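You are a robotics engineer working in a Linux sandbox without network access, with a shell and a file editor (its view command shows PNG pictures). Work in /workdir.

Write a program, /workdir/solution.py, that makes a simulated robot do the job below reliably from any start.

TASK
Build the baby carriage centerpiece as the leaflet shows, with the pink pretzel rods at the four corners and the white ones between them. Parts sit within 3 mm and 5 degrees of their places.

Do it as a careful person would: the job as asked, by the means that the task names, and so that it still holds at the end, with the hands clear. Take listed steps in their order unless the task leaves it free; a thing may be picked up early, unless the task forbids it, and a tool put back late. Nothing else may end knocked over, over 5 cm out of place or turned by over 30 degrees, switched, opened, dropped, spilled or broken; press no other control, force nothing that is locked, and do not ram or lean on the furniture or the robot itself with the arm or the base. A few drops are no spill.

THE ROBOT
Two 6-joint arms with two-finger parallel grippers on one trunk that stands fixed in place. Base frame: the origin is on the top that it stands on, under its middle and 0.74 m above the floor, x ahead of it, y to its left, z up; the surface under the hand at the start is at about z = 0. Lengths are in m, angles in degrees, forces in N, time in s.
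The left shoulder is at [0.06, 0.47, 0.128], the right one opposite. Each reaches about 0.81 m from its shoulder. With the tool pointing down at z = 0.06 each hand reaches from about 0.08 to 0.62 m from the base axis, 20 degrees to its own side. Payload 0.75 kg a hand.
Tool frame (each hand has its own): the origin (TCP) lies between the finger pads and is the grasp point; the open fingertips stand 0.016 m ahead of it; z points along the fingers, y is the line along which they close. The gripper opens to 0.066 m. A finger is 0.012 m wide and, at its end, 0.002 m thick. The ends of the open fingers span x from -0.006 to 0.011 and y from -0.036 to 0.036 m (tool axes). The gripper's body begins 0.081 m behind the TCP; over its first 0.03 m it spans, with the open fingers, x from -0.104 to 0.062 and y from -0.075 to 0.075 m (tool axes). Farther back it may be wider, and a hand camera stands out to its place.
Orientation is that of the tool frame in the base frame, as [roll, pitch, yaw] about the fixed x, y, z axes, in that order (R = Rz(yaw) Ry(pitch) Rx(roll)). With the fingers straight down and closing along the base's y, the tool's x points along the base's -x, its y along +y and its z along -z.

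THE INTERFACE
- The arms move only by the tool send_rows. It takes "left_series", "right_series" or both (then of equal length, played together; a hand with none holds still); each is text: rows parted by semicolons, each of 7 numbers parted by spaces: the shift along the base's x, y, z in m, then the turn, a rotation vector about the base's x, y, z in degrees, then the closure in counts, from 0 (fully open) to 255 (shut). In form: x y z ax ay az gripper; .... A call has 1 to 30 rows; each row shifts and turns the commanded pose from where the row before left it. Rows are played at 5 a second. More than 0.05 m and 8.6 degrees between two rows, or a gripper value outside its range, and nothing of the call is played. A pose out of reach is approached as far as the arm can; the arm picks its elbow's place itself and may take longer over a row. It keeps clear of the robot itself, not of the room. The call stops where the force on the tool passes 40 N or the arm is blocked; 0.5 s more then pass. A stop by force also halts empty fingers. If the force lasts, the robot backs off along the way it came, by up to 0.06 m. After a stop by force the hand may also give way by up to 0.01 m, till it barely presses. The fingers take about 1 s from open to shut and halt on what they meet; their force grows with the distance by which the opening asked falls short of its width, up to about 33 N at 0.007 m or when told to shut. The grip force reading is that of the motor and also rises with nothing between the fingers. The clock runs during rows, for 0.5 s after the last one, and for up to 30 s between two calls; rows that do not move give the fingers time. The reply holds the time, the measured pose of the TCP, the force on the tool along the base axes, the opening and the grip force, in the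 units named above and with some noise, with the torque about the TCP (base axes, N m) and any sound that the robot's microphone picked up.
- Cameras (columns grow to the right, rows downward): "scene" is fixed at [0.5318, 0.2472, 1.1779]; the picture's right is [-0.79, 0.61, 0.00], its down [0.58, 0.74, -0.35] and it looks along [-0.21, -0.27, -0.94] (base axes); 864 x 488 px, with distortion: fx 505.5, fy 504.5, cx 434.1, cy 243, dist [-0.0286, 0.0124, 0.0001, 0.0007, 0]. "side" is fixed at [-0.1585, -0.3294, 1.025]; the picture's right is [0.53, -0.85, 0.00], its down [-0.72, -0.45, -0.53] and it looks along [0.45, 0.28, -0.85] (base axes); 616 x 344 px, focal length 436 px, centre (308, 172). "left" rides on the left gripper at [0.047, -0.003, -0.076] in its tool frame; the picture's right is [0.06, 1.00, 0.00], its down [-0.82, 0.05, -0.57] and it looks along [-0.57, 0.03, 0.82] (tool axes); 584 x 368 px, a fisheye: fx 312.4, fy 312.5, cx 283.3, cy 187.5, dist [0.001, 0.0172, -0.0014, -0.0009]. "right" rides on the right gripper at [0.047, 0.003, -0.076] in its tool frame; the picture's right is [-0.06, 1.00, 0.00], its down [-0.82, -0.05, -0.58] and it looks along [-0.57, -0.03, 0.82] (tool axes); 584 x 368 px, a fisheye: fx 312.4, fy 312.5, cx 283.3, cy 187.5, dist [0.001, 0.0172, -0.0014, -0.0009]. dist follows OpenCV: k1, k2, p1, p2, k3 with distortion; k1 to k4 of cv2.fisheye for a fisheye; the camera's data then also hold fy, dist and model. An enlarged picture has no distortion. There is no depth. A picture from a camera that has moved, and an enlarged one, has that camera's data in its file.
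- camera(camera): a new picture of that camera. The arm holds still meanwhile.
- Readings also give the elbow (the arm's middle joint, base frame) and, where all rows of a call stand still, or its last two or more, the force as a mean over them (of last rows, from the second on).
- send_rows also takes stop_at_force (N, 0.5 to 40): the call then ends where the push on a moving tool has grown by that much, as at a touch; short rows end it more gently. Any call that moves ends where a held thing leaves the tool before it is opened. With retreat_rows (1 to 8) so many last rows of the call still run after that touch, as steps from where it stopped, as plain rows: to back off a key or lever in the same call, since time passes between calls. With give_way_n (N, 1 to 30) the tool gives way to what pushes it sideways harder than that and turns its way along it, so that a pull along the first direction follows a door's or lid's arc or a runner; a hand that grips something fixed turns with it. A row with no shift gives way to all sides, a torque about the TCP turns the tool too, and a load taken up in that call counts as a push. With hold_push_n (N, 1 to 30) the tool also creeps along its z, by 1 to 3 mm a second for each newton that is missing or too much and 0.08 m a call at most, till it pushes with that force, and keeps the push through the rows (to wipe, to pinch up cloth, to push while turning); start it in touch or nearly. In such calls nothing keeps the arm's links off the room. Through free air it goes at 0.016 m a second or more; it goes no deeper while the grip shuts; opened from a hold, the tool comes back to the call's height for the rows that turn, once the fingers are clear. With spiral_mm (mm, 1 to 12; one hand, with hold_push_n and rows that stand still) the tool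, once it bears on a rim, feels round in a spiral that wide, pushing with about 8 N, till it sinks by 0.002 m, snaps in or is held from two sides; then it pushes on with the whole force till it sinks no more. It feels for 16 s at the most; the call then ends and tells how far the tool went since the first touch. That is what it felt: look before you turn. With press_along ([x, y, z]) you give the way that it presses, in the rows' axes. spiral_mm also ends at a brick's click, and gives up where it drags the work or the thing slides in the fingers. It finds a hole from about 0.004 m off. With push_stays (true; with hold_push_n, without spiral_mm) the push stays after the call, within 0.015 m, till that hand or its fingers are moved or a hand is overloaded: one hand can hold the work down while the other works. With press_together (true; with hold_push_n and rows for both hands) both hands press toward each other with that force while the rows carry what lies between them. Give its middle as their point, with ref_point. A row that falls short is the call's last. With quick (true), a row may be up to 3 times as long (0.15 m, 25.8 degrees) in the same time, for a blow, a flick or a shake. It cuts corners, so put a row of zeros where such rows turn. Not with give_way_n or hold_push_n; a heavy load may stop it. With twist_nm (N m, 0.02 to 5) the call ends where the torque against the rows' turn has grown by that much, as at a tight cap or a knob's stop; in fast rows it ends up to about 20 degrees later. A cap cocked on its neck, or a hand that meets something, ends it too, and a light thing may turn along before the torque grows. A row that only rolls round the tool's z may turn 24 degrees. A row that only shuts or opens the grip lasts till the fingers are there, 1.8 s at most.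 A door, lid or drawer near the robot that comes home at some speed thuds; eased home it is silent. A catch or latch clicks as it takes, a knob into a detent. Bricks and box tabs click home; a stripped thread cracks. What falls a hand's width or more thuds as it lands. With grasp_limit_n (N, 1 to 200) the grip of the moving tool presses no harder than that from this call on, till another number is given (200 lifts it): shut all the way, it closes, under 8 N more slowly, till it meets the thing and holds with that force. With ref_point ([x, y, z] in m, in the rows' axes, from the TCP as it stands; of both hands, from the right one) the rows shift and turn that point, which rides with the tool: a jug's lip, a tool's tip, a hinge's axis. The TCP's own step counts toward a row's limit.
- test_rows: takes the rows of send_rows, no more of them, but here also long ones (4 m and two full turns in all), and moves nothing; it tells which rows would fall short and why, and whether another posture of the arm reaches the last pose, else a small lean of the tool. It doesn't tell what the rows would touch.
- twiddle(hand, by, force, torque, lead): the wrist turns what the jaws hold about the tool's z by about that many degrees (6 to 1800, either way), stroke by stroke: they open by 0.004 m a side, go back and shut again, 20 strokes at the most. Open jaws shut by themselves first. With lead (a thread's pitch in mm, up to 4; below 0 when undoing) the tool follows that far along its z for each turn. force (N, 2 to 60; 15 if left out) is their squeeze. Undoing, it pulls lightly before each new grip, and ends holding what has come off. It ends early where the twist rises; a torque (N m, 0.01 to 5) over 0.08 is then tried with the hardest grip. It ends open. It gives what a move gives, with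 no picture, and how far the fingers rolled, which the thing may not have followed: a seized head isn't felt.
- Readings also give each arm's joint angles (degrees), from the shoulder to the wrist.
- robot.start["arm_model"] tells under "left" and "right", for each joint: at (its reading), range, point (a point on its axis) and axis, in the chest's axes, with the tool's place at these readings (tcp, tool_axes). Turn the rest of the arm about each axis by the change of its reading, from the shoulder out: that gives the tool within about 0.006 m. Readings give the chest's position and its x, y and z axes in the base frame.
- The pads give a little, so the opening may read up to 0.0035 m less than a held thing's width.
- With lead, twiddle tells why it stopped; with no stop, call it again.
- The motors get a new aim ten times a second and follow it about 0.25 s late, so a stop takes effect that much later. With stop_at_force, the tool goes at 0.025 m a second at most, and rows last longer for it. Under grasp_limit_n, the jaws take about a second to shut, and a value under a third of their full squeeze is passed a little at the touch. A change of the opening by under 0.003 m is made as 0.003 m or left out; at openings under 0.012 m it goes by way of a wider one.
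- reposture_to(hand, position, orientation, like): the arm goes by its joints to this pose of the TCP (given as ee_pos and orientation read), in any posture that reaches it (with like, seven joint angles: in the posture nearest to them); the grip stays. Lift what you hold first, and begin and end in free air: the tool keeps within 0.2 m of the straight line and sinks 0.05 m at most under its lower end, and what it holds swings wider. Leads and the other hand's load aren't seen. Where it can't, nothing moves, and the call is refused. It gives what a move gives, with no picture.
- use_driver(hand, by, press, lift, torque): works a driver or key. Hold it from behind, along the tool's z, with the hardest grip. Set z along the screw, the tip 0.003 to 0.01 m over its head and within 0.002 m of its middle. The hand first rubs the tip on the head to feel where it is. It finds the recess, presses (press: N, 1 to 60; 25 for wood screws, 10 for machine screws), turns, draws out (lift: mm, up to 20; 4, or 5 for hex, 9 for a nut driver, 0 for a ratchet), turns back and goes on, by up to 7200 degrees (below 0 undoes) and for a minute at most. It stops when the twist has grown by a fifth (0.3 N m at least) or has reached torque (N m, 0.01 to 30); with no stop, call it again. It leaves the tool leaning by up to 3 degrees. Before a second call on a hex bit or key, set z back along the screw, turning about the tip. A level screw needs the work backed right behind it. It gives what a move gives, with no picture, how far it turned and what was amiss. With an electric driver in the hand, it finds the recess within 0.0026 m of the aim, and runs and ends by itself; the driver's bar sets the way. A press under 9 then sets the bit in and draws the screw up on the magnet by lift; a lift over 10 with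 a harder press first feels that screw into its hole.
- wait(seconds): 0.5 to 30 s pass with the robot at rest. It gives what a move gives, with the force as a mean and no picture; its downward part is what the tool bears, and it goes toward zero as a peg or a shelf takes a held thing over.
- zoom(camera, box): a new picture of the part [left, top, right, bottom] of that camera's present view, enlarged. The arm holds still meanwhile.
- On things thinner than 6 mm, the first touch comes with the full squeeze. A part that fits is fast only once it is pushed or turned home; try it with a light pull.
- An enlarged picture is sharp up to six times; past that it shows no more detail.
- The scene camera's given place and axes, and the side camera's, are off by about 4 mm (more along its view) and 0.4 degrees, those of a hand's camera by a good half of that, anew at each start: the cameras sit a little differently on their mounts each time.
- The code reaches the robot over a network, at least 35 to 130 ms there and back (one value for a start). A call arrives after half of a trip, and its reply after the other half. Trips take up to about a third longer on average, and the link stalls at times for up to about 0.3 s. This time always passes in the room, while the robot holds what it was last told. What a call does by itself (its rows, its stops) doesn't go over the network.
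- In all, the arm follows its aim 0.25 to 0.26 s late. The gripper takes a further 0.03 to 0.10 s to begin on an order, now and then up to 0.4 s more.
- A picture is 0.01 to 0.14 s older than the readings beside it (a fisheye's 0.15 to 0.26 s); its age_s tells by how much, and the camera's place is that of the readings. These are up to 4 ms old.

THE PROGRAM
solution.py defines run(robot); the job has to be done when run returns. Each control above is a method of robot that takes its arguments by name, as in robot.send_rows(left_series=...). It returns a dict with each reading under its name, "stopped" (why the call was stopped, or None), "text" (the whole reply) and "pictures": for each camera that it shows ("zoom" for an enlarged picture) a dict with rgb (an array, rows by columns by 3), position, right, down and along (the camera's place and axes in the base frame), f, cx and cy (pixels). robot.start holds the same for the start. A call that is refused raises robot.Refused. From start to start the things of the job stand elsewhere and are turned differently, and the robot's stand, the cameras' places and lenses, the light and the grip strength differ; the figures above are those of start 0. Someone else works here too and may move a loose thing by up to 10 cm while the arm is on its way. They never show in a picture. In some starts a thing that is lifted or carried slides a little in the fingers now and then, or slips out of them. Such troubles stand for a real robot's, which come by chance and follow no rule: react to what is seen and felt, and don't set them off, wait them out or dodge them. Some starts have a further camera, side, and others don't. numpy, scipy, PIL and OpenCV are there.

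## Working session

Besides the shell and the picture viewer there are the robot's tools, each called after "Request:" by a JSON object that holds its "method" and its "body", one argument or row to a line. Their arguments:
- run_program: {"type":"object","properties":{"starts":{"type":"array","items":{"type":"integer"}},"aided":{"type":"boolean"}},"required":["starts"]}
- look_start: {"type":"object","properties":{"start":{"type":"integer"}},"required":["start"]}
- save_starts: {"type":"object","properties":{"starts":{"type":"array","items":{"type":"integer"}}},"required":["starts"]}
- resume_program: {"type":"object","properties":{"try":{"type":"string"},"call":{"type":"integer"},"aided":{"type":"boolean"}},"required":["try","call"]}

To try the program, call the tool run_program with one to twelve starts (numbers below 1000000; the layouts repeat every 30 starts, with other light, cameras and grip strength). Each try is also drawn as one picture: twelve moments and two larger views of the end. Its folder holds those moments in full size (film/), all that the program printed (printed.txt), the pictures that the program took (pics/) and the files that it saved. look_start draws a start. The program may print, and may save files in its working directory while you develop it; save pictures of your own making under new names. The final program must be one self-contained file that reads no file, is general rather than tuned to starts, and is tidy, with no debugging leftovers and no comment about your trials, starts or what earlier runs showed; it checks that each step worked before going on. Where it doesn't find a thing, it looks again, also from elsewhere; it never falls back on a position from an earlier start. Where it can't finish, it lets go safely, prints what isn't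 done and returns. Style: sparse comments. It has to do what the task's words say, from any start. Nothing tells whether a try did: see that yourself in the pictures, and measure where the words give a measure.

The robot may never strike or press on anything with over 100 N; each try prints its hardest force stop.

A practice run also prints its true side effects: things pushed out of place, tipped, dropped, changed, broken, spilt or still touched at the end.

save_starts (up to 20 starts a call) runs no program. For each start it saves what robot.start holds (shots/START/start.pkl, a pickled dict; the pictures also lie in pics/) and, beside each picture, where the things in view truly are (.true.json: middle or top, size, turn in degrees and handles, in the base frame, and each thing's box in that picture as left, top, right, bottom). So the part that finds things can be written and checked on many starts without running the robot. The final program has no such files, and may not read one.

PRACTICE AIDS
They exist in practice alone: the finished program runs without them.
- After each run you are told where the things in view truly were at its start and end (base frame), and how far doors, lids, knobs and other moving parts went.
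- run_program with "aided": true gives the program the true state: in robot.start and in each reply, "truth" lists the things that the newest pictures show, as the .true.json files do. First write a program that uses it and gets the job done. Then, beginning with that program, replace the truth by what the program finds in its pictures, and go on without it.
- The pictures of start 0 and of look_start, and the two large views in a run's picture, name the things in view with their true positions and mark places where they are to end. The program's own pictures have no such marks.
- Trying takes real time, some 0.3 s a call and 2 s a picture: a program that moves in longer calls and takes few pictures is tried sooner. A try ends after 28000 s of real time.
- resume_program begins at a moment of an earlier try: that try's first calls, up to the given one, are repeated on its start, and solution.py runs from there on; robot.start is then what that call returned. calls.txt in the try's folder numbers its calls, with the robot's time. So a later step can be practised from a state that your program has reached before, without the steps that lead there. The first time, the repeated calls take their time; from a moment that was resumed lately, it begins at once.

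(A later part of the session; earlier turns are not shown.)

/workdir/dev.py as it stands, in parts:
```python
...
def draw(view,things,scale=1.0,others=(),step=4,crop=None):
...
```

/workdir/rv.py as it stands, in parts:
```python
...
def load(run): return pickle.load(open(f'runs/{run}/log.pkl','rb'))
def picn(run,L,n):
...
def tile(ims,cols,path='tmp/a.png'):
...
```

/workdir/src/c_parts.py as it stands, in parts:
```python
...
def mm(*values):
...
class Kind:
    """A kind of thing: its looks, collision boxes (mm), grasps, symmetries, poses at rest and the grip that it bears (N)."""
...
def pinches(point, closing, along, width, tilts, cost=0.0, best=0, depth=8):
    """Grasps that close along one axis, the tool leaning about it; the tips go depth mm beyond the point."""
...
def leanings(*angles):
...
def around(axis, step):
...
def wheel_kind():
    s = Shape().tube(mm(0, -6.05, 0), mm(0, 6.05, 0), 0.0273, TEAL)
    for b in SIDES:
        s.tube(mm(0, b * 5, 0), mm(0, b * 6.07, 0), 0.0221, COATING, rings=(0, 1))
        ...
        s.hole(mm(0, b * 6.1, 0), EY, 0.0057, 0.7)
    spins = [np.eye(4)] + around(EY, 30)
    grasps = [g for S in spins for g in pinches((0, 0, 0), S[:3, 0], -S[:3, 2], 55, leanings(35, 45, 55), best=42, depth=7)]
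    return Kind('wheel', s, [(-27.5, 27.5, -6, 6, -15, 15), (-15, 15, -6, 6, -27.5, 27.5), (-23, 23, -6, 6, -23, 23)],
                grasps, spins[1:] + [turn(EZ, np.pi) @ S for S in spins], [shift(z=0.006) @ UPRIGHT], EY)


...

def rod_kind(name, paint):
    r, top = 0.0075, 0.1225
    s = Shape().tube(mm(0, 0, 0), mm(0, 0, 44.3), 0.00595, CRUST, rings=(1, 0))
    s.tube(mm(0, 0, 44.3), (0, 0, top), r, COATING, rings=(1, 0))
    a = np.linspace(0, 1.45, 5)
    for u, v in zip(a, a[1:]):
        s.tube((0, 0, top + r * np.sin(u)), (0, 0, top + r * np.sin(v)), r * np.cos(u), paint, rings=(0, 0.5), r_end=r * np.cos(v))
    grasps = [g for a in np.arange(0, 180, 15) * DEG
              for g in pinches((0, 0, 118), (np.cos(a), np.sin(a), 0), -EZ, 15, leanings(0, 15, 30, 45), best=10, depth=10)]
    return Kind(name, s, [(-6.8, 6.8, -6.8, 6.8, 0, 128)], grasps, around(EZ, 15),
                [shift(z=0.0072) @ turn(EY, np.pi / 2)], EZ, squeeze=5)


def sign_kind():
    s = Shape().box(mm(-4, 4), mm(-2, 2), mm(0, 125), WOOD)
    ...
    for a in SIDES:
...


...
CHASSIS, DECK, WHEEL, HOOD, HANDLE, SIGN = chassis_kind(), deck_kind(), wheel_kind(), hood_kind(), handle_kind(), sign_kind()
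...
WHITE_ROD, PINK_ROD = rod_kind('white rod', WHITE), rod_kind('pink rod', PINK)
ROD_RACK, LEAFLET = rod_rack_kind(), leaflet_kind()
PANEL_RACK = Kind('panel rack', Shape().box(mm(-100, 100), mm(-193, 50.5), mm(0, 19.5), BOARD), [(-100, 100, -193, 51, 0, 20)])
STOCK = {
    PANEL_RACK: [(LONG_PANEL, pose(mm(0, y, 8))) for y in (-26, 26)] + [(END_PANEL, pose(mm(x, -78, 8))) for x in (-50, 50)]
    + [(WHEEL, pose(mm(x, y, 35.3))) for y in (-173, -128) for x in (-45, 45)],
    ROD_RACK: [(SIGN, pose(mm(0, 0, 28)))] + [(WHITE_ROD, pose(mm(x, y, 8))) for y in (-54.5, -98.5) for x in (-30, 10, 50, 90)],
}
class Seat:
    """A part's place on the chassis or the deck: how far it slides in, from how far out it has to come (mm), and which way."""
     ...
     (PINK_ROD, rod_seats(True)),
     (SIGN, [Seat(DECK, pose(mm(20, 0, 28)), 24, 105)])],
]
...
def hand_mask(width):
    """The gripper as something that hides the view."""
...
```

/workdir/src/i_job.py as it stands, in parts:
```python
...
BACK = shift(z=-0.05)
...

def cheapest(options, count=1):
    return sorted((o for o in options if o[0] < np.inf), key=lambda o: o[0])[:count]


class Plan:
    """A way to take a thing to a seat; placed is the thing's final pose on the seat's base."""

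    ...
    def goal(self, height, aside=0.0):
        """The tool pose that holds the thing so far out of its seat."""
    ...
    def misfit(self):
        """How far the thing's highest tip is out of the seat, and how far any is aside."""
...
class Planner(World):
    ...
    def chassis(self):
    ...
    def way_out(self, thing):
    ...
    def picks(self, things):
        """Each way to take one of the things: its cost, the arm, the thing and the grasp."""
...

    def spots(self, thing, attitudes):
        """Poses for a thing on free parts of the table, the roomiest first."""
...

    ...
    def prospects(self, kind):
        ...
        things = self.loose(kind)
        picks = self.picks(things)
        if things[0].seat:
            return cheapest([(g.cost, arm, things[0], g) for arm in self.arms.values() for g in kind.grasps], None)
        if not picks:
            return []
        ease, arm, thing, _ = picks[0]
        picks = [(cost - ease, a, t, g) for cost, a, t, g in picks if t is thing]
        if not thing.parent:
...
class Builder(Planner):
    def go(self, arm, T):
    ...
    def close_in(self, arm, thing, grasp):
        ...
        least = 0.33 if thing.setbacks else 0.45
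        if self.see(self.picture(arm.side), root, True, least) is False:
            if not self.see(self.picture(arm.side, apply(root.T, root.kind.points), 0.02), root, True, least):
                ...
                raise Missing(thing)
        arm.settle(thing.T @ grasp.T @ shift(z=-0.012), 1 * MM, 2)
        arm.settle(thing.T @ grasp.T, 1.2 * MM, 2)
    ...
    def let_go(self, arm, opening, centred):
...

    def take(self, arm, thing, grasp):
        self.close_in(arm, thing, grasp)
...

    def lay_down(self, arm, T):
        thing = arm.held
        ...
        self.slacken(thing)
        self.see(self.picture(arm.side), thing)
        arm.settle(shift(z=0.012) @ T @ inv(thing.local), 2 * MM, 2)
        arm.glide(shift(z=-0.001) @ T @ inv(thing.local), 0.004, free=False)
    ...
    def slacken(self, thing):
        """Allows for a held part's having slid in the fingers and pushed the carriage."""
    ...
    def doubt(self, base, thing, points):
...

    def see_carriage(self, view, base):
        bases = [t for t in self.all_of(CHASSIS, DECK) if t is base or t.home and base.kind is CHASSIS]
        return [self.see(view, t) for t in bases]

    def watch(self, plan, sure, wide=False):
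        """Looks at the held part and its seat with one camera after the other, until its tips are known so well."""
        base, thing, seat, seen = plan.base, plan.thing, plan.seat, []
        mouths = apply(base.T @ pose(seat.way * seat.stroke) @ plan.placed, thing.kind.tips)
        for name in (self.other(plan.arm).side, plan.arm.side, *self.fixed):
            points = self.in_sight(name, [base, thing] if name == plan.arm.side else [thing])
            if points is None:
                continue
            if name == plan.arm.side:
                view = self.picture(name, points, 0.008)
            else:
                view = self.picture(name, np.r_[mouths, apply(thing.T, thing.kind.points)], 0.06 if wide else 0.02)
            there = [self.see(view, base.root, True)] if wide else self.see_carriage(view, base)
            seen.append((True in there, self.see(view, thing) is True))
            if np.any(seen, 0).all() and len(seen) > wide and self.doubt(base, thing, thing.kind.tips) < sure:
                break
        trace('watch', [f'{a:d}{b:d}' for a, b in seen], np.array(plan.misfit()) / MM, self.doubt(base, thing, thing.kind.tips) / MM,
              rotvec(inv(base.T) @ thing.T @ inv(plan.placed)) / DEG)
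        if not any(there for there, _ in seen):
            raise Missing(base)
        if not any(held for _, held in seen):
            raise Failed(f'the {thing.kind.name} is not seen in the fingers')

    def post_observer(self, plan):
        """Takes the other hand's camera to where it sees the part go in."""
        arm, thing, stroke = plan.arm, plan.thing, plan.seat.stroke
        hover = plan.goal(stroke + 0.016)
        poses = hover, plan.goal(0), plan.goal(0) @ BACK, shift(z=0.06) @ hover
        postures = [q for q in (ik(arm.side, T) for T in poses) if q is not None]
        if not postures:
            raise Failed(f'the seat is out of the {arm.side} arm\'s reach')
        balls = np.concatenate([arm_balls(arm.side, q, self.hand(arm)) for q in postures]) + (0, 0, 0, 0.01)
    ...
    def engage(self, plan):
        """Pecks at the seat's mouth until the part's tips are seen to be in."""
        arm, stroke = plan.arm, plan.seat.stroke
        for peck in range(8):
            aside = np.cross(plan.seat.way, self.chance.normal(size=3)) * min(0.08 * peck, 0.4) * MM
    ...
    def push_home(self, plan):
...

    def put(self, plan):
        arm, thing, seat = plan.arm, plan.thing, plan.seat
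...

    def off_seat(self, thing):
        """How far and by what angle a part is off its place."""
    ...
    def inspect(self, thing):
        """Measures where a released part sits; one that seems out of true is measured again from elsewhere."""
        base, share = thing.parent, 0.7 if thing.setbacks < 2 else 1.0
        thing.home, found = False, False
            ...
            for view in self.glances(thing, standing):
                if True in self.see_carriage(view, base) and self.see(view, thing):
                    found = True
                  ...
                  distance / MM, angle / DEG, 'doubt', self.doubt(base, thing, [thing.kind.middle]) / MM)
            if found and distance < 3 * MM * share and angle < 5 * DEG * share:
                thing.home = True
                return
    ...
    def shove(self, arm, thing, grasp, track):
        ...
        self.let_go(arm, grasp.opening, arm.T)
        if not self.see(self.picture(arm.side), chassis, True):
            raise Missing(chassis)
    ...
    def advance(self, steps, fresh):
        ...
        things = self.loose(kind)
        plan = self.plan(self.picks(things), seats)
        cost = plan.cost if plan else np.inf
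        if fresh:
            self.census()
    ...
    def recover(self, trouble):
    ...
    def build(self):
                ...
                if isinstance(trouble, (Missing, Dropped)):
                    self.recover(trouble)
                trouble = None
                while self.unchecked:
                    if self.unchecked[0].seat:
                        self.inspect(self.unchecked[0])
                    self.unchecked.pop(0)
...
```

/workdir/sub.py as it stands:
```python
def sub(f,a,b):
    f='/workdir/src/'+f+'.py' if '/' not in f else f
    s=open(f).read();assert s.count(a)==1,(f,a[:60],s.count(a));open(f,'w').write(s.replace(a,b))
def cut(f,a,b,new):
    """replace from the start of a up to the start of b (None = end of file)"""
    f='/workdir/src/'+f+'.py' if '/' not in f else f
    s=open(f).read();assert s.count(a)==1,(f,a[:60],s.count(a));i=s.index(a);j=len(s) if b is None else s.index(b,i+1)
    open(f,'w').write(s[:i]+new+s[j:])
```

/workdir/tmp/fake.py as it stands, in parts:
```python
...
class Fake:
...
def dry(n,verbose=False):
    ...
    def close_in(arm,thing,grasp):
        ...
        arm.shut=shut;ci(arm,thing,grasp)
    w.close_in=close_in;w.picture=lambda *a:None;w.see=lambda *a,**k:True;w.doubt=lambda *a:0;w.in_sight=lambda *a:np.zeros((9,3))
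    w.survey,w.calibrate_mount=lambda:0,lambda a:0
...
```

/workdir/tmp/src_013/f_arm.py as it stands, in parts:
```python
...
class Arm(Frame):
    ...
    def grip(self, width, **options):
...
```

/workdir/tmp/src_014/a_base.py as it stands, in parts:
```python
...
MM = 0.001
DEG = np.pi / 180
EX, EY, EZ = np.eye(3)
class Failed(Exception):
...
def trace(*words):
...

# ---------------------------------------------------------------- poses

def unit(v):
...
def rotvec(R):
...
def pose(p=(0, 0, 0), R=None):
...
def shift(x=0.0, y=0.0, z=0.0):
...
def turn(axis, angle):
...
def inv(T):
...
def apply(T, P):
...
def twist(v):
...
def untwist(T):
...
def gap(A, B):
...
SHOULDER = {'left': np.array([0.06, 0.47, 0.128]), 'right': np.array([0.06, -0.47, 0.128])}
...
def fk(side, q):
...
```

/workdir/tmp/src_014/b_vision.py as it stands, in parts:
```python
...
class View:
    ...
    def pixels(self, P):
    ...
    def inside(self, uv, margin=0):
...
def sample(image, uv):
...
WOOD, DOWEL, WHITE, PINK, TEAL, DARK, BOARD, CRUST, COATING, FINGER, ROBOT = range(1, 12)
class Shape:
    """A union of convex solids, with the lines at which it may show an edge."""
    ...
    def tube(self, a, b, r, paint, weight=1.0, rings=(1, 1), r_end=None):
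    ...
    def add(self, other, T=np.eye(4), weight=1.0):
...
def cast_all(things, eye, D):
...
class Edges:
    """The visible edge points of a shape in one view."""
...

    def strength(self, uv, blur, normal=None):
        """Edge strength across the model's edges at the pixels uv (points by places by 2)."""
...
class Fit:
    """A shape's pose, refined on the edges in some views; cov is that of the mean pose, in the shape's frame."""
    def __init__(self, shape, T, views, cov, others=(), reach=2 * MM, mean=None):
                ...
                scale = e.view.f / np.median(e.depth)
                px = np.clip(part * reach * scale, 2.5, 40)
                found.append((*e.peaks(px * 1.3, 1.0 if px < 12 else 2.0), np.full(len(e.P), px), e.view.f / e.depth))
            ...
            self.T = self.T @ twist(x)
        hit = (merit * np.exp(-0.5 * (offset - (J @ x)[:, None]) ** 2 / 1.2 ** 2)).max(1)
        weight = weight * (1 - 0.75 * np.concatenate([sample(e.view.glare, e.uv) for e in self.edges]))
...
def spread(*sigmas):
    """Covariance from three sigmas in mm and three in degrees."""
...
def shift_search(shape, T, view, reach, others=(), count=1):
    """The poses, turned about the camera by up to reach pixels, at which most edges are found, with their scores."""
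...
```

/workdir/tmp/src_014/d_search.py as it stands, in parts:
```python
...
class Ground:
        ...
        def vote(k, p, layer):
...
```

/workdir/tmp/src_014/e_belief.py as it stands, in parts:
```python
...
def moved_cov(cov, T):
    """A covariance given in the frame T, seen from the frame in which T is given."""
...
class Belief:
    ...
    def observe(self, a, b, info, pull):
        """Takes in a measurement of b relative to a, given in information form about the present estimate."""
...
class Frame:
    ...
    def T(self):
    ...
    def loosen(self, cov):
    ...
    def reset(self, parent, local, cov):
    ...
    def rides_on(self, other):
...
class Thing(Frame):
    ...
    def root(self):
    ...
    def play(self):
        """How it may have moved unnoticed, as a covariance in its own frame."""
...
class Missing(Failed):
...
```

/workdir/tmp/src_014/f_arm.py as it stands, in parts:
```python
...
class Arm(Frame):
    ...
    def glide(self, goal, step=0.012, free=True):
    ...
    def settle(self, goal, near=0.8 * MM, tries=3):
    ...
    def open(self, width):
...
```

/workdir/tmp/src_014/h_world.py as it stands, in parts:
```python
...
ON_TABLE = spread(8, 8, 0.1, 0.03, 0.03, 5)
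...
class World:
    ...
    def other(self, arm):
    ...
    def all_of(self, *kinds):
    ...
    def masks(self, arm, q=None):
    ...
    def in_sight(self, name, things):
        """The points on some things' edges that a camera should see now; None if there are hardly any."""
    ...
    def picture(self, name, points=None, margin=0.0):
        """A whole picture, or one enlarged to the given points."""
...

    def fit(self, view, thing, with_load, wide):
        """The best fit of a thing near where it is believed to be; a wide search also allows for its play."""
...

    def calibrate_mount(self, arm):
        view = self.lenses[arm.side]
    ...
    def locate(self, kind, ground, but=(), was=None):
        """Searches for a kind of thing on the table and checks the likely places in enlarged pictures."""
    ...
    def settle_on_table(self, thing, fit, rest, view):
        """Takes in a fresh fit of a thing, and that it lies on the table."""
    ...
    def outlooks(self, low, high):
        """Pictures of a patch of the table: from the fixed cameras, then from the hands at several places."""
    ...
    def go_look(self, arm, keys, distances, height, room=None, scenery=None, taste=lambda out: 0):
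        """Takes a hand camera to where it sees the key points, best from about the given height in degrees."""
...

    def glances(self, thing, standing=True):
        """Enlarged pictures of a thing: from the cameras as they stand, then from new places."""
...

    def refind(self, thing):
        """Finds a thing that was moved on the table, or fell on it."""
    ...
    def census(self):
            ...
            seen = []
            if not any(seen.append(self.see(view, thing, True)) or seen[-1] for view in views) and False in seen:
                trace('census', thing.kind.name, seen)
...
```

```bash
cd /workdir && cat > tmp/e1.py <<'EOF'
from sub import *
cut('c_parts','def rod_kind(name, paint):','def sign_kind','''def rod_kind(name, paint):
    r, low, top = 0.0074, 0.0487, 0.1236
    s = Shape().tube(mm(0, 0, 0), (0, 0, low), 0.0056, CRUST, rings=(1, 0)).tube((0, 0, low), (0, 0, top), r, COATING, rings=(0, 0))
    for z, a, coat, ring in ((low, np.linspace(0, -0.71, 3), COATING, 1), (top, np.linspace(0, 1.45, 5), paint, 0.5)):
        for u, v in zip(a, a[1:]):
            s.tube((0, 0, z + r * np.sin(u)), (0, 0, z + r * np.sin(v)), r * np.cos(u), coat, rings=(0, ring), r_end=r * np.cos(v))
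    closings = [(np.cos(a), np.sin(a), 0) for a in np.arange(0, 180, 15) * DEG]
    grasps = [g for c in closings for g in pinches((0, 0, 118), c, -EZ, 15, leanings(0, 15, 30, 45), best=10, depth=10)]
    grasps += pinches((0, 0, 112), EY, -EZ, 15, leanings(58), cost=3, depth=3)
    return Kind(name, s, [(-6.8, 6.8, -6.8, 6.8, 0, 129)], grasps, around(EZ, 15),
                [shift(z=0.0074) @ turn(EY, np.pi / 2)], EZ, squeeze=5)


''')
sub('c_parts',"(SIGN, [Seat(DECK, pose(mm(20, 0, 28)), 24, 105)])","(SIGN, [Seat(DECK, pose(mm(20, 0, 26)), 26, 105)])")
sub('c_parts',"""    grasps = [g for S in spins for g in pinches((0, 0, 0), S[:3, 0], -S[:3, 2], 55, leanings(35, 45, 55), best=42, depth=7)]
""","""    grasps = [g for S in spins for g in pinches((0, 0, 0), S[:3, 0], -S[:3, 2], 55, leanings(35, 45, 55), best=42, depth=7)
              + pinches((0, 0, 0), S[:3, 0], -S[:3, 2], 55, (-58,), cost=3, depth=2)]
""")
sub('b_vision',"px = np.clip(part * reach * scale, 2.5, 40)","px = np.clip(max(part * reach, 0.5 * MM) * scale, 2.5, 40)")
sub('b_vision',"hit = (merit * np.exp(-0.5 * (offset - (J @ x)[:, None]) ** 2 / 1.2 ** 2)).max(1)",
 "hit = (merit * np.exp(-0.5 * ((offset - (J @ x)[:, None]) / np.maximum(1.2, 0.2 * MM * scale[:, None])) ** 2)).max(1)")
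EOF
./py tmp/e1.py; grep -n "watch\|inspect" runs/014_start41/trace.txt | sed -n 70,100p | cut -c1-150; cat tmp/t6.py | head -40; ./py - <<'EOF'
from dev import *
import glob,json
d=json.load(open(glob.glob('shots/3/pics/*scene.true.json')[0]))
print(type(d)); 
for t in (d if isinstance(d,list) else d.get('things',d)):
    if 'sign' in str(t) or 'rod' in str(t): print(str(t)[:250])
EOF
```

```text
168:429 774s watch ['11', '11'] [39.78  5.23] 0.19 [-0.69 -1.47  0.28]
169:433 778s watch ['11', '11'] [30.11  1.67] 0.14 [-0.14 -0.36 -0.2 ]
170:437 782s watch ['11', '11'] [26.08  0.49] 0.12 [ 0.04  0.06 -0.01]
171:439 785s watch ['11'] [16.72  0.02] 0.46 [ 0.48 -0.06  0.46]
173:442 788s watch ['11', '11'] [0.32 0.74] 0.17 [-0.59  0.1  -0.73]
174:445 793s inspect wheel True [ 0.08  0.47 -0.16  0.69  0.03 -0.62] 0.5 0.92 doubt 0.47
181:467 856s watch ['11', '11'] [35.1   3.76] 0.24 [ 2.04 -0.81  0.26]
182:470 859s watch ['11', '11'] [31.11  0.69] 0.17 [0.12 0.39 0.28]
183:472 861s watch ['11'] [25.87  0.73] 0.32 [-0.24 -0.03 -0.02]
184:475 864s watch ['11', '11'] [16.02  0.38] 0.21 [-0.31 -0.24  0.04]
186:478 867s watch ['11', '11'] [0.36 0.56] 0.25 [-0.06  0.14  0.02]
187:482 874s inspect wheel True [ 0.02  0.22 -0.29  0.65  0.08 -0.32] 0.37 0.72 doubt 0.48
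194:504 914s watch ['11', '11'] [22.73  3.83] 0.22 [-0.16 -2.   -0.74]
195:506 918s watch ['11'] [20.22  0.83] 0.28 [-0.11  0.2  -0.07]
196:509 921s watch ['11'] [13.86  0.59] 0.29 [-0.16 -0.06 -0.17]
197:511 924s watch ['11'] [5.48 0.59] 0.31 [-0.35  0.07  0.07]
199:513 926s watch ['11'] [0.91 0.69] 0.35 [-0.25 -0.52  0.19]
200:516 930s inspect hood True [ 0.87  0.13 -0.61 -0.11 -0.23 -0.17] 0.99 0.3 doubt 0.28
207:533 967s watch ['11', '01'] [39.47  3.96] 1.74 [ 0.05  0.65 -1.29]
208:536 969s watch ['11', '01'] [28.05  1.25] 0.85 [-0.15 -0.08  0.28]
209:539 971s watch ['11', '01'] [24.52  0.43] 0.65 [ 0.18 -0.2  -0.15]
210:542 974s watch ['11', '01'] [18.72  1.36] 0.64 [-0.18  0.68  0.27]
212:547 978s watch ['11', '01', '11'] [24.24  0.31] 0.52 [ 0.02 -0.42  0.19]
213:551 981s watch ['11', '01', '11'] [19.14  1.38] 0.46 [-0.16 -0.46  0.45]
215:556 985s watch ['11', '01', '11'] [25.9   0.88] 0.39 [ 0.05 -0.24 -0.06]
216:559 988s watch ['11', '01'] [16.51  1.28] 0.47 [-0.07  0.74  0.02]
218:562 991s watch ['11', '11'] [-0.11  0.98] 0.3 [ 0.18 -0.42 -0.03]
219:566 996s inspect handle True [-0.01  0.32  0.2  -0.01  2.42  0.11] 1.71 2.42 doubt 0.24
226:584 1050s watch ['11', '11'] [36.64  1.81] 0.26 [ 0.31  0.61 -0.02]
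228:587 1054s watch ['11', '11'] [26.07  1.09] 0.47 [-0.06 -1.48 -0.32]
231:590 1057s watch ['11', '11'] [25.89 11.88] 0.5 [ 0.26 -7.42 -0.14]
from state import *
from calib import bundle
def groups(kind,runs,cams=('left','right'),least=0.5,most=14,sel=lambda f:True):
    G=[]
    for run in runs:
        L=load(run)
        for e in L:
            if e[0]=='fit' and e[2]['kind']==kind and e[2]['cam'] in cams and e[2]['support']>least and e[2]['count']>50 and sel(e[2]):
                f=e[2];v=picn(run,L,e[1]);v.T=f['camT']
                oth=[(KINDS[nm].shape,T.astype(float)) for j,(nm,T) in enumerate(f['things']) if j!=f['idx']]+[(hand_mask(a[2]),fk(s,a[0]+a[1])) for s,a in f['arms'].items()]
                G.append(dict(T=f['T'],views=[v],others=oth,cov=spread(2,2,2,1,1,1),n=(run,e[1])))
    return [G[i] for i in np.unique(np.linspace(0,len(G)-1,most).astype(int))]
def handle(p):
    g=np.array([p['gx'],0,p['gz']])
    s=Shape().tube(mm(*g)-mm(0,p['gl'],0),mm(*g)+mm(0,p['gl'],0),p['gr']*MM,TEAL)
    for y in(-20,20):
        s.tube(mm(0,y,0),mm(0,y,p['k']),p['r']*MM,DOWEL,rings=(1,0));s.tube(mm(0,y,p['k']),mm(g[0],y,g[2]),p['r']*MM,DOWEL,rings=(0,0))
    return s
if __name__=='__main__':
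    G=groups('handle',['013_start11','013_start15'],most=20);print([g['n'][1] for g in G])
    p=bundle(handle,dict(gx=23,gz=70.5,gl=27,gr=7.5,k=44,r=3.3),['gx','gz','gl','gr','k','r'],G)
    ims=[]
    for g in G[::2][:8]:
        v=g['views'][0];c=v.pixels(apply(g['T'],(0,0,0.035)))[0];s=min(v.f*0.055/np.linalg.norm(apply(g['T'],(0,0,0.035))-v.T[:3,3]),200)
        ims.append(draw(v,[(handle(p),g['T'])],190/s,others=g['others'],step=7,crop=(max(c[0]-s,0),max(c[1]-s,0),c[0]+s,c[1]+s)))
    tile(ims,4)
<class 'dict'>
{'name': 'heart sign', 'centre': [0.302, -0.341, 0.113], 'size': [0.058, 0.007, 0.17], 'yaw': -90.0, 'tilt': 1, 'foot_top_z': [0.028, 0.198], 'box': [624, 208, 667, 241]}
{'name': 'pink pretzel rod', 'centre': [0.203, -0.311, 0.073], 'size': [0.015, 0.015, 0.13], 'yaw': -90.0, 'tilt': 0, 'foot_top_z': [0.008, 0.138], 'box': [605, 273, 630, 296]}
{'name': 'white pretzel rod', 'centre': [0.247, -0.311, 0.073], 'size': [0.015, 0.015, 0.13], 'yaw': -90.0, 'tilt': 0, 'foot_top_z': [0.008, 0.138], 'box': [605, 248, 628, 274]}
{'name': 'pink pretzel rod', 'centre': [0.247, -0.351, 0.073], 'size': [0.015, 0.015, 0.13], 'yaw': -90.0, 'tilt': 0, 'foot_top_z': [0.008, 0.138], 'box': [625, 250, 651, 276]}
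```

```bash
cd /workdir && cat > tmp/t7.py <<'EOF'
from t6 import *
def rod(r,low,top,rc,paint=COATING):
    r,low,top,rc=mm(r,low,top,rc)
    s = Shape().tube(mm(0, 0, 0), (0, 0, low), rc, CRUST, rings=(1, 0)).tube((0, 0, low), (0, 0, top), r, COATING, rings=(0, 0))
    for z, a, coat, ring in ((low, np.linspace(0, -np.arccos(rc/r), 3), COATING, 1), (top, np.linspace(0, 1.45, 5), paint, 0.5)):
        for u, v in zip(a, a[1:]):
            s.tube((0, 0, z + r * np.sin(u)), (0, 0, z + r * np.sin(v)), r * np.cos(u), coat, rings=(0, ring), r_end=r * np.cos(v))
    return s
S=[rod(7.4,48.7,123.6,5.6),rod(7.4,47.5,122.5,5.6),rod(7.5,47.5,122.5,6),rod(7.4,47.5,122.5,5.8)]
res={0:[],1:[]};ims=[]
for run in ['014_start34','014_start41']:
    L=load(run);E=[e for e in L if e[0]=='fit' and 'rod' in e[2]['kind'] and 'rack' not in e[2]['kind'] and e[2]['cam'] in('left','right') and e[2]['blur']>0 and e[2]['count']>80 and e[2]['support']>.55]
    for e in E[::3]:
        f=e[2];D=[T for nm,T in f['things'] if nm=='deck'][0].astype(float);z=(inv(D)@f['T'])[:3,3]
        if np.linalg.norm(z[:2])>.1: continue
        v=picn(run,L,e[1]);v.T=f['camT']
        oth=[(KINDS[nm].shape,T.astype(float)) for j,(nm,T) in enumerate(f['things']) if j!=f['idx']]+[(hand_mask(a[2]),fk(s,a[0]+a[1])) for s,a in f['arms'].items()]
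        seated=z[2]<.01 and min(a[2] for a in f['arms'].values())>.02
        fs=[Fit(s,f['T'],[v],spread(.3,.3,2,.5,.5,1) if seated else spread(.5,.5,2,.5,.5,1),oth,2*MM) for s in S]
        res[int(seated)].append([f['support']]+[x.support for x in fs]+[(inv(D)@x.T)[2,3]/MM-(6 if seated else z[2]/MM) for x in fs])
        if z[2]>.028 and len(ims)<6 and f['support']>.6:
            c=v.pixels(apply(f['T'],(0,0,0.025)))[0];s=v.f*0.034/np.linalg.norm(apply(f['T'],(0,0,0.025))-v.T[:3,3])
            if v.inside(c,s*.8): ims.append(draw(v,[(S[1],fs[1].T)],220/s,others=oth,step=14,crop=(max(c[0]-s*.6,0),max(c[1]-s,0),c[0]+s*.6,c[1]+s)))
for k in res: print(k,len(res[k]),np.mean(res[k],0),np.std(res[k],0))
tile(ims,6)
EOF
rm -f tmp/a.png; ./py tmp/t7.py
```

```text
0 45 [ 0.62  0.66  0.67  0.63  0.65 -1.08 -0.24 -0.34 -0.24] [0.05 0.04 0.04 0.05 0.04 0.64 0.71 0.55 0.62]
1 16 [ 0.62  0.63  0.63  0.62  0.62 -0.28  0.67  0.54  0.73] [0.04 0.05 0.04 0.04 0.04 1.02 1.   1.12 1.15]
```

View /workdir/tmp/a.png

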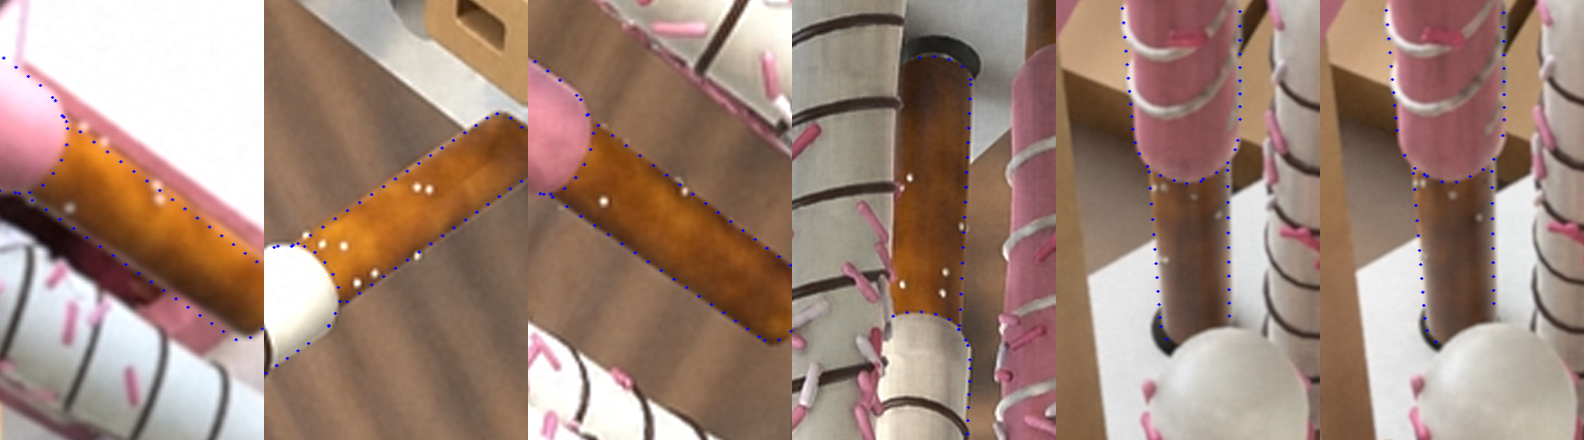

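```bash
cd /workdir && cat > tmp/e2.py <<'EOF'
from sub import *
sub('c_parts','r, low, top = 0.0074, 0.0487, 0.1236','r, low, top = 0.0074, 0.0483, 0.1232')
cut('h_world','    def fit(self, view, thing, with_load, wide):','    def calibrate_mount','''    def model(self, thing, with_load):
        """A thing's shape, with or without what stands on it, and all that may hide it."""
        load = [t for t in self.things if t is not thing and t.rides_on(thing)] if with_load else []
        shape = Shape().add(thing.kind.shape) if load else thing.kind.shape
        for t in load:
            shape.add(t.kind.shape, inv(thing.T) @ t.T, 0.6)
        return shape, self.scenery([thing] + load)

    def see(self, view, thing, with_load=False, least=0.45):
        """Fits a thing near where it is believed to be and takes the result in; None if it is hardly in view, else its support."""
        camera, (shape, others) = self.cameras[view.name], self.model(thing, with_load)
        view.T, T = camera.T, thing.T
        cov = 2 * self.belief.doubt(camera, thing) + spread(0.3, 0.3, 0.3, 0.15, 0.15, 0.15)
        e = Edges(shape, T, view, others, step=12)
        if len(e.P) < 4:
            return None
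        blur = e.blur(cov)
        starts = [T] + [S for _, S in (shift_search(shape, T, view, min(blur * 1.2, 150), others, 3) if blur > 12 else [])]
        reach = min(blur, max(12, blur * 0.4)) * np.median(e.depth) / view.f
        fit = max((Fit(shape, start, [view], cov, others, reach, T) for start in starts), key=lambda f: f.support * f.count ** 0.2)
        trace('fit', view, thing, fit, shape, others, blur)
        if fit.count >= 10 and fit.support >= least:
            self.belief.observe(camera, thing, fit.info, fit.pull)
            return fit.support
        return 0.0 if fit.count >= 40 else None

    def rethink(self, views, thing, with_load=False):
        """Searches all the views together for a thing that may have moved unnoticed; returns whether it had."""
        (shape, others), T, play, found = self.model(thing, with_load), thing.T, thing.play(), []
        draws = np.random.default_rng(0).multivariate_normal(np.zeros(6), play, 10)
        for view in views:
            view.T = self.cameras[view.name].T
            e = Edges(shape, T, view, others, step=12)
            if len(e.P) > 8:
                reach = np.clip(e.blur(play) * 0.6, 12, 100)
                found += cheapest([(-score, S) for d in np.r_[[np.zeros(6)], draws, -draws]
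                                   for score, S in shift_search(shape, T @ twist(d), view, reach, others)], 3)
        cov = 2 * self.belief.doubt(self.cameras[views[0].name], thing) + spread(0.3, 0.3, 0.3, 0.15, 0.15, 0.15)
        here = Fit(shape, T, views, cov, others, 1 * MM)
        fits = [Fit(shape, S, views, cov + play, others, reach, T) for _, S in found for reach in mm(2, 5)[:len(views)]]
        best = max([f for f in fits if f.count > max(0.6 * here.count, 30)], key=lambda f: f.support, default=here)
        trace('rethink', thing.kind.name, len(views), here.support, best.support, untwist(inv(T) @ best.T) / np.r_[[MM] * 3, [DEG] * 3])
        if best.support < max(0.52, here.support + (0.1 if len(views) > 1 else 0.18)):
            return False
        trace('JUMPED')
        thing.local = thing.local @ inv(T) @ best.T
        thing.loosen(0.1 * play)
        return any([self.see(view, thing, with_load) for view in views])

    def find(self, view, thing, with_load=False, least=0.45):
        """Like see, but searches more widely where the fit is poor."""
        support = self.see(view, thing, with_load, least)
        return 1.0 if support is not None and support < 0.6 and self.rethink([view], thing, with_load) else support

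''')
sub('b_vision','''    def strength(self, uv, blur, normal=None):''','''    def blur(self, cov):
        """How many pixels the edges may lie off, given the pose's covariance."""
        return 2 * np.percentile(np.sqrt(np.einsum('ij,jk,ik->i', self.J, cov, self.J)), 85)

    def strength(self, uv, blur, normal=None):''')
sub('i_job','''def cheapest(options, count=1):
    return sorted((o for o in options if o[0] < np.inf), key=lambda o: o[0])[:count]


''','')
sub('a_base','''# ---------------------------------------------------------------- poses
''','''def cheapest(options, count=1):
    return sorted((o for o in options if o[0] < np.inf), key=lambda o: o[0])[:count]


# ---------------------------------------------------------------- poses
''')
cut('h_world','    def glances(self, thing, standing=True):','    def refind','''    def glances(self, thing, standing=True, targets=None):
        """Enlarged pictures of a thing, or of some things on it: from the cameras as they stand, then from new places."""
        def outline():
            return np.concatenate([apply(t.T, t.kind.points) for t in targets])

        targets = targets or [thing]
        shown = {name: len(points) for name in self.cameras if standing and (points := self.in_sight(name, targets)) is not None}
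        for name in sorted(shown, key=lambda n: -shown[n]):
            yield self.picture(name, outline(), 0.035)
        middle = (outline().min(0) + outline().max(0)) / 2
        keys, used = (middle + outline()[::len(outline()) // 6]) / 2, []
        for arm in 2 * sorted(self.arms.values(), key=lambda a: np.linalg.norm(SHOULDER[a.side] - middle)):
            scenery = [(t.kind.shape, t.T) for t in self.things if t not in targets] + self.masks(self.other(arm))
            if not arm.held and self.go_look(arm, keys, (0.2, 0.26, 0.32), 45, None, scenery,
                                             lambda out: 6 * sum(max(out @ u - 0.7, 0) for u in used)):
                used.append(unit(arm.camera.T[:3, 3] - middle))
                yield self.picture(arm.side, outline(), 0.035)

    def confirm(self, thing):
        thing.loosen(thing.play())
        return any(self.see(view, thing.root, True) and self.see(view, thing, least=0.53) for view in self.glances(thing))

    def redness(self, view, rod):
        view.T = self.cameras[view.name].T
        eye = view.T[:3, 3]
        spots = apply(rod.T, np.random.default_rng(0).uniform((-3, -3, 55), (3, 3, 125), (400, 3)) * MM)
        rays, uv = unit(spots - eye), view.pixels(spots)
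        bare = cast_all(self.scenery([rod]), eye, rays)[0] > np.linalg.norm(spots - eye, axis=1)
        rgb = sample(view.rgb, uv)[bare & view.inside(uv)] + 8.0
        rgb = rgb[rgb.max(1) < 258]
        return np.median(np.log(rgb[:, 0] / rgb[:, 1])) if len(rgb) > 50 else np.nan

    def sort_rods(self):
        """Tells the four pink rods from the four white ones; each picture in which the colours part has a vote."""
        rods, rack, votes = self.all_of(WHITE_ROD), self.all_of(ROD_RACK)[0], np.zeros(8)
        for view in self.glances(rack, targets=rods):
            if not self.find(view, rack, True):
                continue
            red = np.array([self.redness(view, rod) for rod in rods])
            levels = np.sort(red[np.isfinite(red)])
            trace('redness', view.name, red)
            if len(levels) > 4 and np.diff(levels).max() > max(0.07, 0.4 * np.ptp(levels)):
                k = np.diff(levels).argmax()
                if max(k + 1, len(levels) - k - 1) <= 4:
                    votes += np.nan_to_num(np.sign(red - levels[k:k + 2].mean()))
            if np.ptp(np.sort(votes)[3:5]) >= 3:
                break
        trace('votes', votes)
        if np.ptp(np.sort(votes)[3:5]) < 1:
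            raise Missing(rack)
        for k in np.argsort(votes)[4:]:
            rods[k].kind = PINK_ROD

    def survey(self):
        missing = [CHASSIS, PANEL_RACK, ROD_RACK, DECK, LEAFLET, HOOD, HANDLE]
        for count, ground in enumerate(self.outlooks((0, -0.62), (0.78, 0.55))):
            for kind in list(missing):
                support, found = self.locate(kind, ground)
                trace('survey', ground.view.name, kind.name, round(support, 2))
                if support < (0.55 if count + 1 < len(self.fixed) else 0.47):
                    continue
                thing = self.add(kind, None, found[0].T, ON_TABLE)
                for part, T in STOCK.get(kind, ()):
                    self.add(part, thing, T, spread(0.6, 0.6, 0.3, 2, 2, 1))
                self.settle_on_table(thing, *found)
                missing.remove(kind)
            if not missing:
                return
        raise Failed('not found: ' + ', '.join(kind.name for kind in missing))

''')
sub('h_world','''            if not any(seen.append(self.see(view, thing, True)) or seen[-1] for view in views) and False in seen:''',
'''            if not any(seen.append(self.find(view, thing, True)) or seen[-1] for view in views) and 0 in seen:''')
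cut('i_job','        if self.see(self.picture(arm.side), root, True, least) is False:','        arm.settle(thing.T @ grasp.T @ shift(z=-0.012)','''        if self.find(self.picture(arm.side), root, True, least) == 0:
            if not self.find(self.picture(arm.side, apply(root.T, root.kind.points), 0.02), root, True, least):
                raise Missing(root)
        for back in (0.045, 0.022):
            if gap(was, thing.T)[0] > 0.015 or gap(was, thing.T)[1] > 10 * DEG:
                raise Failed(f'the {thing.kind.name} lies differently than was thought')
            arm.settle(thing.T @ grasp.T @ shift(z=-back), 2 * MM, 2)
            view = self.picture(arm.side, self.in_sight(arm.side, [thing]), 0.035)
            if root is not thing:
                self.see(view, root, True, least)
            seen = self.find(view, thing, False, least)
            trace('close in', thing.kind.name, seen, untwist(inv(thing.T @ grasp.T) @ arm.T) / np.r_[[MM] * 3, [DEG] * 3])
            if seen == 0:
                arm.glide(thing.T @ grasp.T @ BACK)
                raise Missing(thing)
''')
cut('i_job','    def take(self, arm, thing, grasp):','    def lay_down','''    def grip(self, arm, thing, grasp):
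        self.close_in(arm, thing, grasp)
        if thing.parent:
            thing.root.loosen(spread(1, 1, 0, 0, 0, 0.5))
        local = twist(untwist(inv(arm.T) @ thing.T @ grasp.T) * (1, 0, 1, 0, 1, 0)) @ inv(grasp.T)
        thing.origin, thing.seat, arm.held = (thing.parent, thing.local, thing.seat), None, thing
        thing.reset(arm, local, moved_cov(spread(1.2, 0.25, 1.2, 0.8, 2, 0.8), inv(local)))

    def take(self, arm, thing, grasp):
        away = self.way_out(thing)
        self.grip(arm, thing, grasp)
        arm.glide(pose(away) @ arm.T, 0.006, free=False)
        trace('lifted', arm.width / MM)

''')
sub('i_job','''        self.see(self.picture(arm.side), thing)
        arm.settle(shift(z=0.012)''','''        self.find(self.picture(arm.side), thing)
        arm.settle(shift(z=0.012)''')
cut('i_job','    def see_carriage(self, view, base):','    def post_observer','''    def see_carriage(self, view, base):
        """Fits what a part's place is measured from; returns the best support."""
        if base.kind is CHASSIS and self.all_of(DECK)[0].home:
            return self.see(view, base, True) or 0
        return max([self.see(view, t) or 0 for t in dict.fromkeys((base.root, base))])

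    def watch(self, plan, sure, wide=False):
        """Looks at the held part and its seat with one camera after the other, until its tips are known so well."""
        base, thing, seat, views, there, held = plan.base, plan.thing, plan.seat, [], [0], [0]
        mouths = apply(base.T @ pose(seat.way * seat.stroke) @ plan.placed, thing.kind.tips)
        for name in (self.other(plan.arm).side, plan.arm.side, *self.fixed):
            points = self.in_sight(name, [base, thing] if name == plan.arm.side else [thing])
            if points is None:
                continue
            if name == plan.arm.side:
                views.append(self.picture(name, points, 0.008))
            else:
                views.append(self.picture(name, np.r_[mouths, apply(thing.T, thing.kind.points)], 0.06 if wide else 0.02))
            there.append((self.see(views[-1], base.root, True) or 0) if wide else self.see_carriage(views[-1], base))
            held.append(self.see(views[-1], thing) or 0)
            worst = min(max(there), max(held))
            if worst > (0 if len(views) > 1 else 0.6 + wide) and self.doubt(base, thing, thing.kind.tips) < sure:
                break
        if views and max(there) < 0.55 and self.rethink(views[:2], base.root, True):
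            there, held = [1], [0] + [self.see(view, thing) or 0 for view in views]
        if views and min(held[1:3]) < 0.55 and self.rethink(views[:3], thing):
            held = [1]
        trace('watch', np.array(there[1:]), np.array(held[1:]), np.array(plan.misfit()) / MM, self.doubt(base, thing, thing.kind.tips) / MM,
              rotvec(inv(base.T) @ thing.T @ inv(plan.placed)) / DEG)
        if not max(there):
            raise Missing(base)
        if not max(held):
            raise Failed(f'the {thing.kind.name} is not seen in the fingers')

''')
sub('i_job','for peck in range(8):','for peck in range(9):')
cut('i_job','    def put(self, plan):','    def off_seat','''    def put(self, plan, engaged=False):
        """Brings a held part home and lets go; engaged says that it is part of the way in already."""
        arm, thing, seat = plan.arm, plan.thing, plan.seat
        self.post_observer(plan)
        if engaged:
            self.watch(plan, 0.4 * MM)
        else:
            self.go(arm, plan.goal(seat.stroke + 0.016))
        for _ in range(3):
            try:
                if not engaged:
                    self.slacken(thing)
                    self.watch(plan, 0.8 * MM, wide=True)
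                    arm.settle(plan.goal(seat.stroke + 0.008), 1.5 * MM, 2)
                    self.watch(plan, 0.3 * MM)
                if (engaged or self.engage(plan)) and self.push_home(plan):
                    return self.release(plan)
            except Dropped:
                raise
            except Failed:
                self.withdraw(plan)
                raise
            self.withdraw(plan)
            engaged = False
        raise Failed(f'the {thing.kind.name} does not go in')

    def withdraw(self, plan):
        left = plan.seat.stroke + 0.016 - plan.misfit()[0]
        if plan.arm.held and left > 0:
            plan.arm.glide(pose(plan.base.T[:3, :3] @ plan.seat.way * left) @ plan.arm.T, 0.004, free=False)

    def release(self, plan):
        thing, centred = plan.thing, plan.goal(max(plan.misfit()[0], 0))
        thing.reset(plan.base, plan.placed, spread(0.1, 0.1, 0.1, 0.1, 0.1, 0.1))
        thing.seat, thing.placed = plan.seat, plan.placed
        self.unchecked.insert(0, thing)
        self.let_go(plan.arm, plan.grasp.width + (0.02 if thing.kind is SIGN else 0.009), centred)
        self.chassis.loosen(spread(1, 1, 0, 0, 0, 0.5))

''')
sub('i_job','if True in self.see_carriage(view, base) and self.see(view, thing):','if self.see_carriage(view, base) and self.find(view, thing):')
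sub('i_job','''            if found and distance < 3 * MM * share and angle < 5 * DEG * share:
''','''            if found and distance < 3 * MM * share and angle < 5 * DEG * share:
''')
sub('i_job','base, share = thing.parent, 0.7 if thing.setbacks < 2 else 1.0','base, share = thing.parent, (0.75, 0.75, 0.9, 0.9, 1, 1, 1.6)[min(thing.setbacks, 6)]')
sub('i_job','if not self.see(self.picture(arm.side), chassis, True):','if not self.find(self.picture(arm.side), chassis, True):')
sub('i_job','''        plan = self.plan(self.picks(things), seats)
        cost = plan.cost if plan else np.inf
''','''        picks = self.picks(things)
        if picks and (plan := self.touch_up(*picks[0])):
            self.grip(plan.arm, plan.thing, plan.grasp)
            return self.put(plan, engaged=True)
        plan = self.plan(picks, seats)
        cost = plan.cost if plan else np.inf
''')
sub('i_job','''    def spots(self, thing, attitudes):''','''    def touch_up(self, cost, arm, thing, grasp):
        """A plan for a part that is in its seat but out of true, unless it had better be drawn out first."""
        if thing.seat and cost < 4 and thing.setbacks % 3:
            plan = Plan(cost, arm, thing, grasp, thing.seat, thing.parent, thing.placed)
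            out, aside = plan.misfit()
            trace('touch up', thing.kind.name, out / MM, aside / MM)
            return plan if out < thing.seat.stroke - 0.004 and aside < 2.5 * MM else None

    def spots(self, thing, attitudes):''')
sub('i_job','''                    self.recover(trouble)
                trouble = None
''','''                    self.recover(trouble)
                trouble = None
                if not self.all_of(PINK_ROD):
                    self.sort_rods()
''')
EOF
./py tmp/e2.py && sed -i 's/w.see=lambda \*a,\*\*k:True/w.see=lambda *a,**k:1.0/' tmp/fake.py && (timeout 560 ./py tmp/fake.py 12 & timeout 560 ./py tmp/fake.py 13; wait)
```

```text
12 64s ll0.1 ll1.0 el0.0 el1.8 dr0.0 wl0.6 wl1.0 <r deck 0.28,-0.00,-135> wl0.7 wl2.0 hr0.1 <l deck 0.24,-0.00,45> !there is no way to fit the handle !there is no way to fit the handle !there is no way to fit the handle FAILED
13 83s ll0.0 ll0.8 el0.0 el0.1 dr0.0 <l deck 0.31,0.03,-117> wl0.7 wl1.1 <l deck 0.26,0.04,63> wl0.7 wl2.6 <l deck 0.24,-0.00,45> hr0.0 <l deck 0.24,-0.00,-135> !there is no way to fit the handle !there is no way to fit the handle !there is no way to fit the handle FAILED
```

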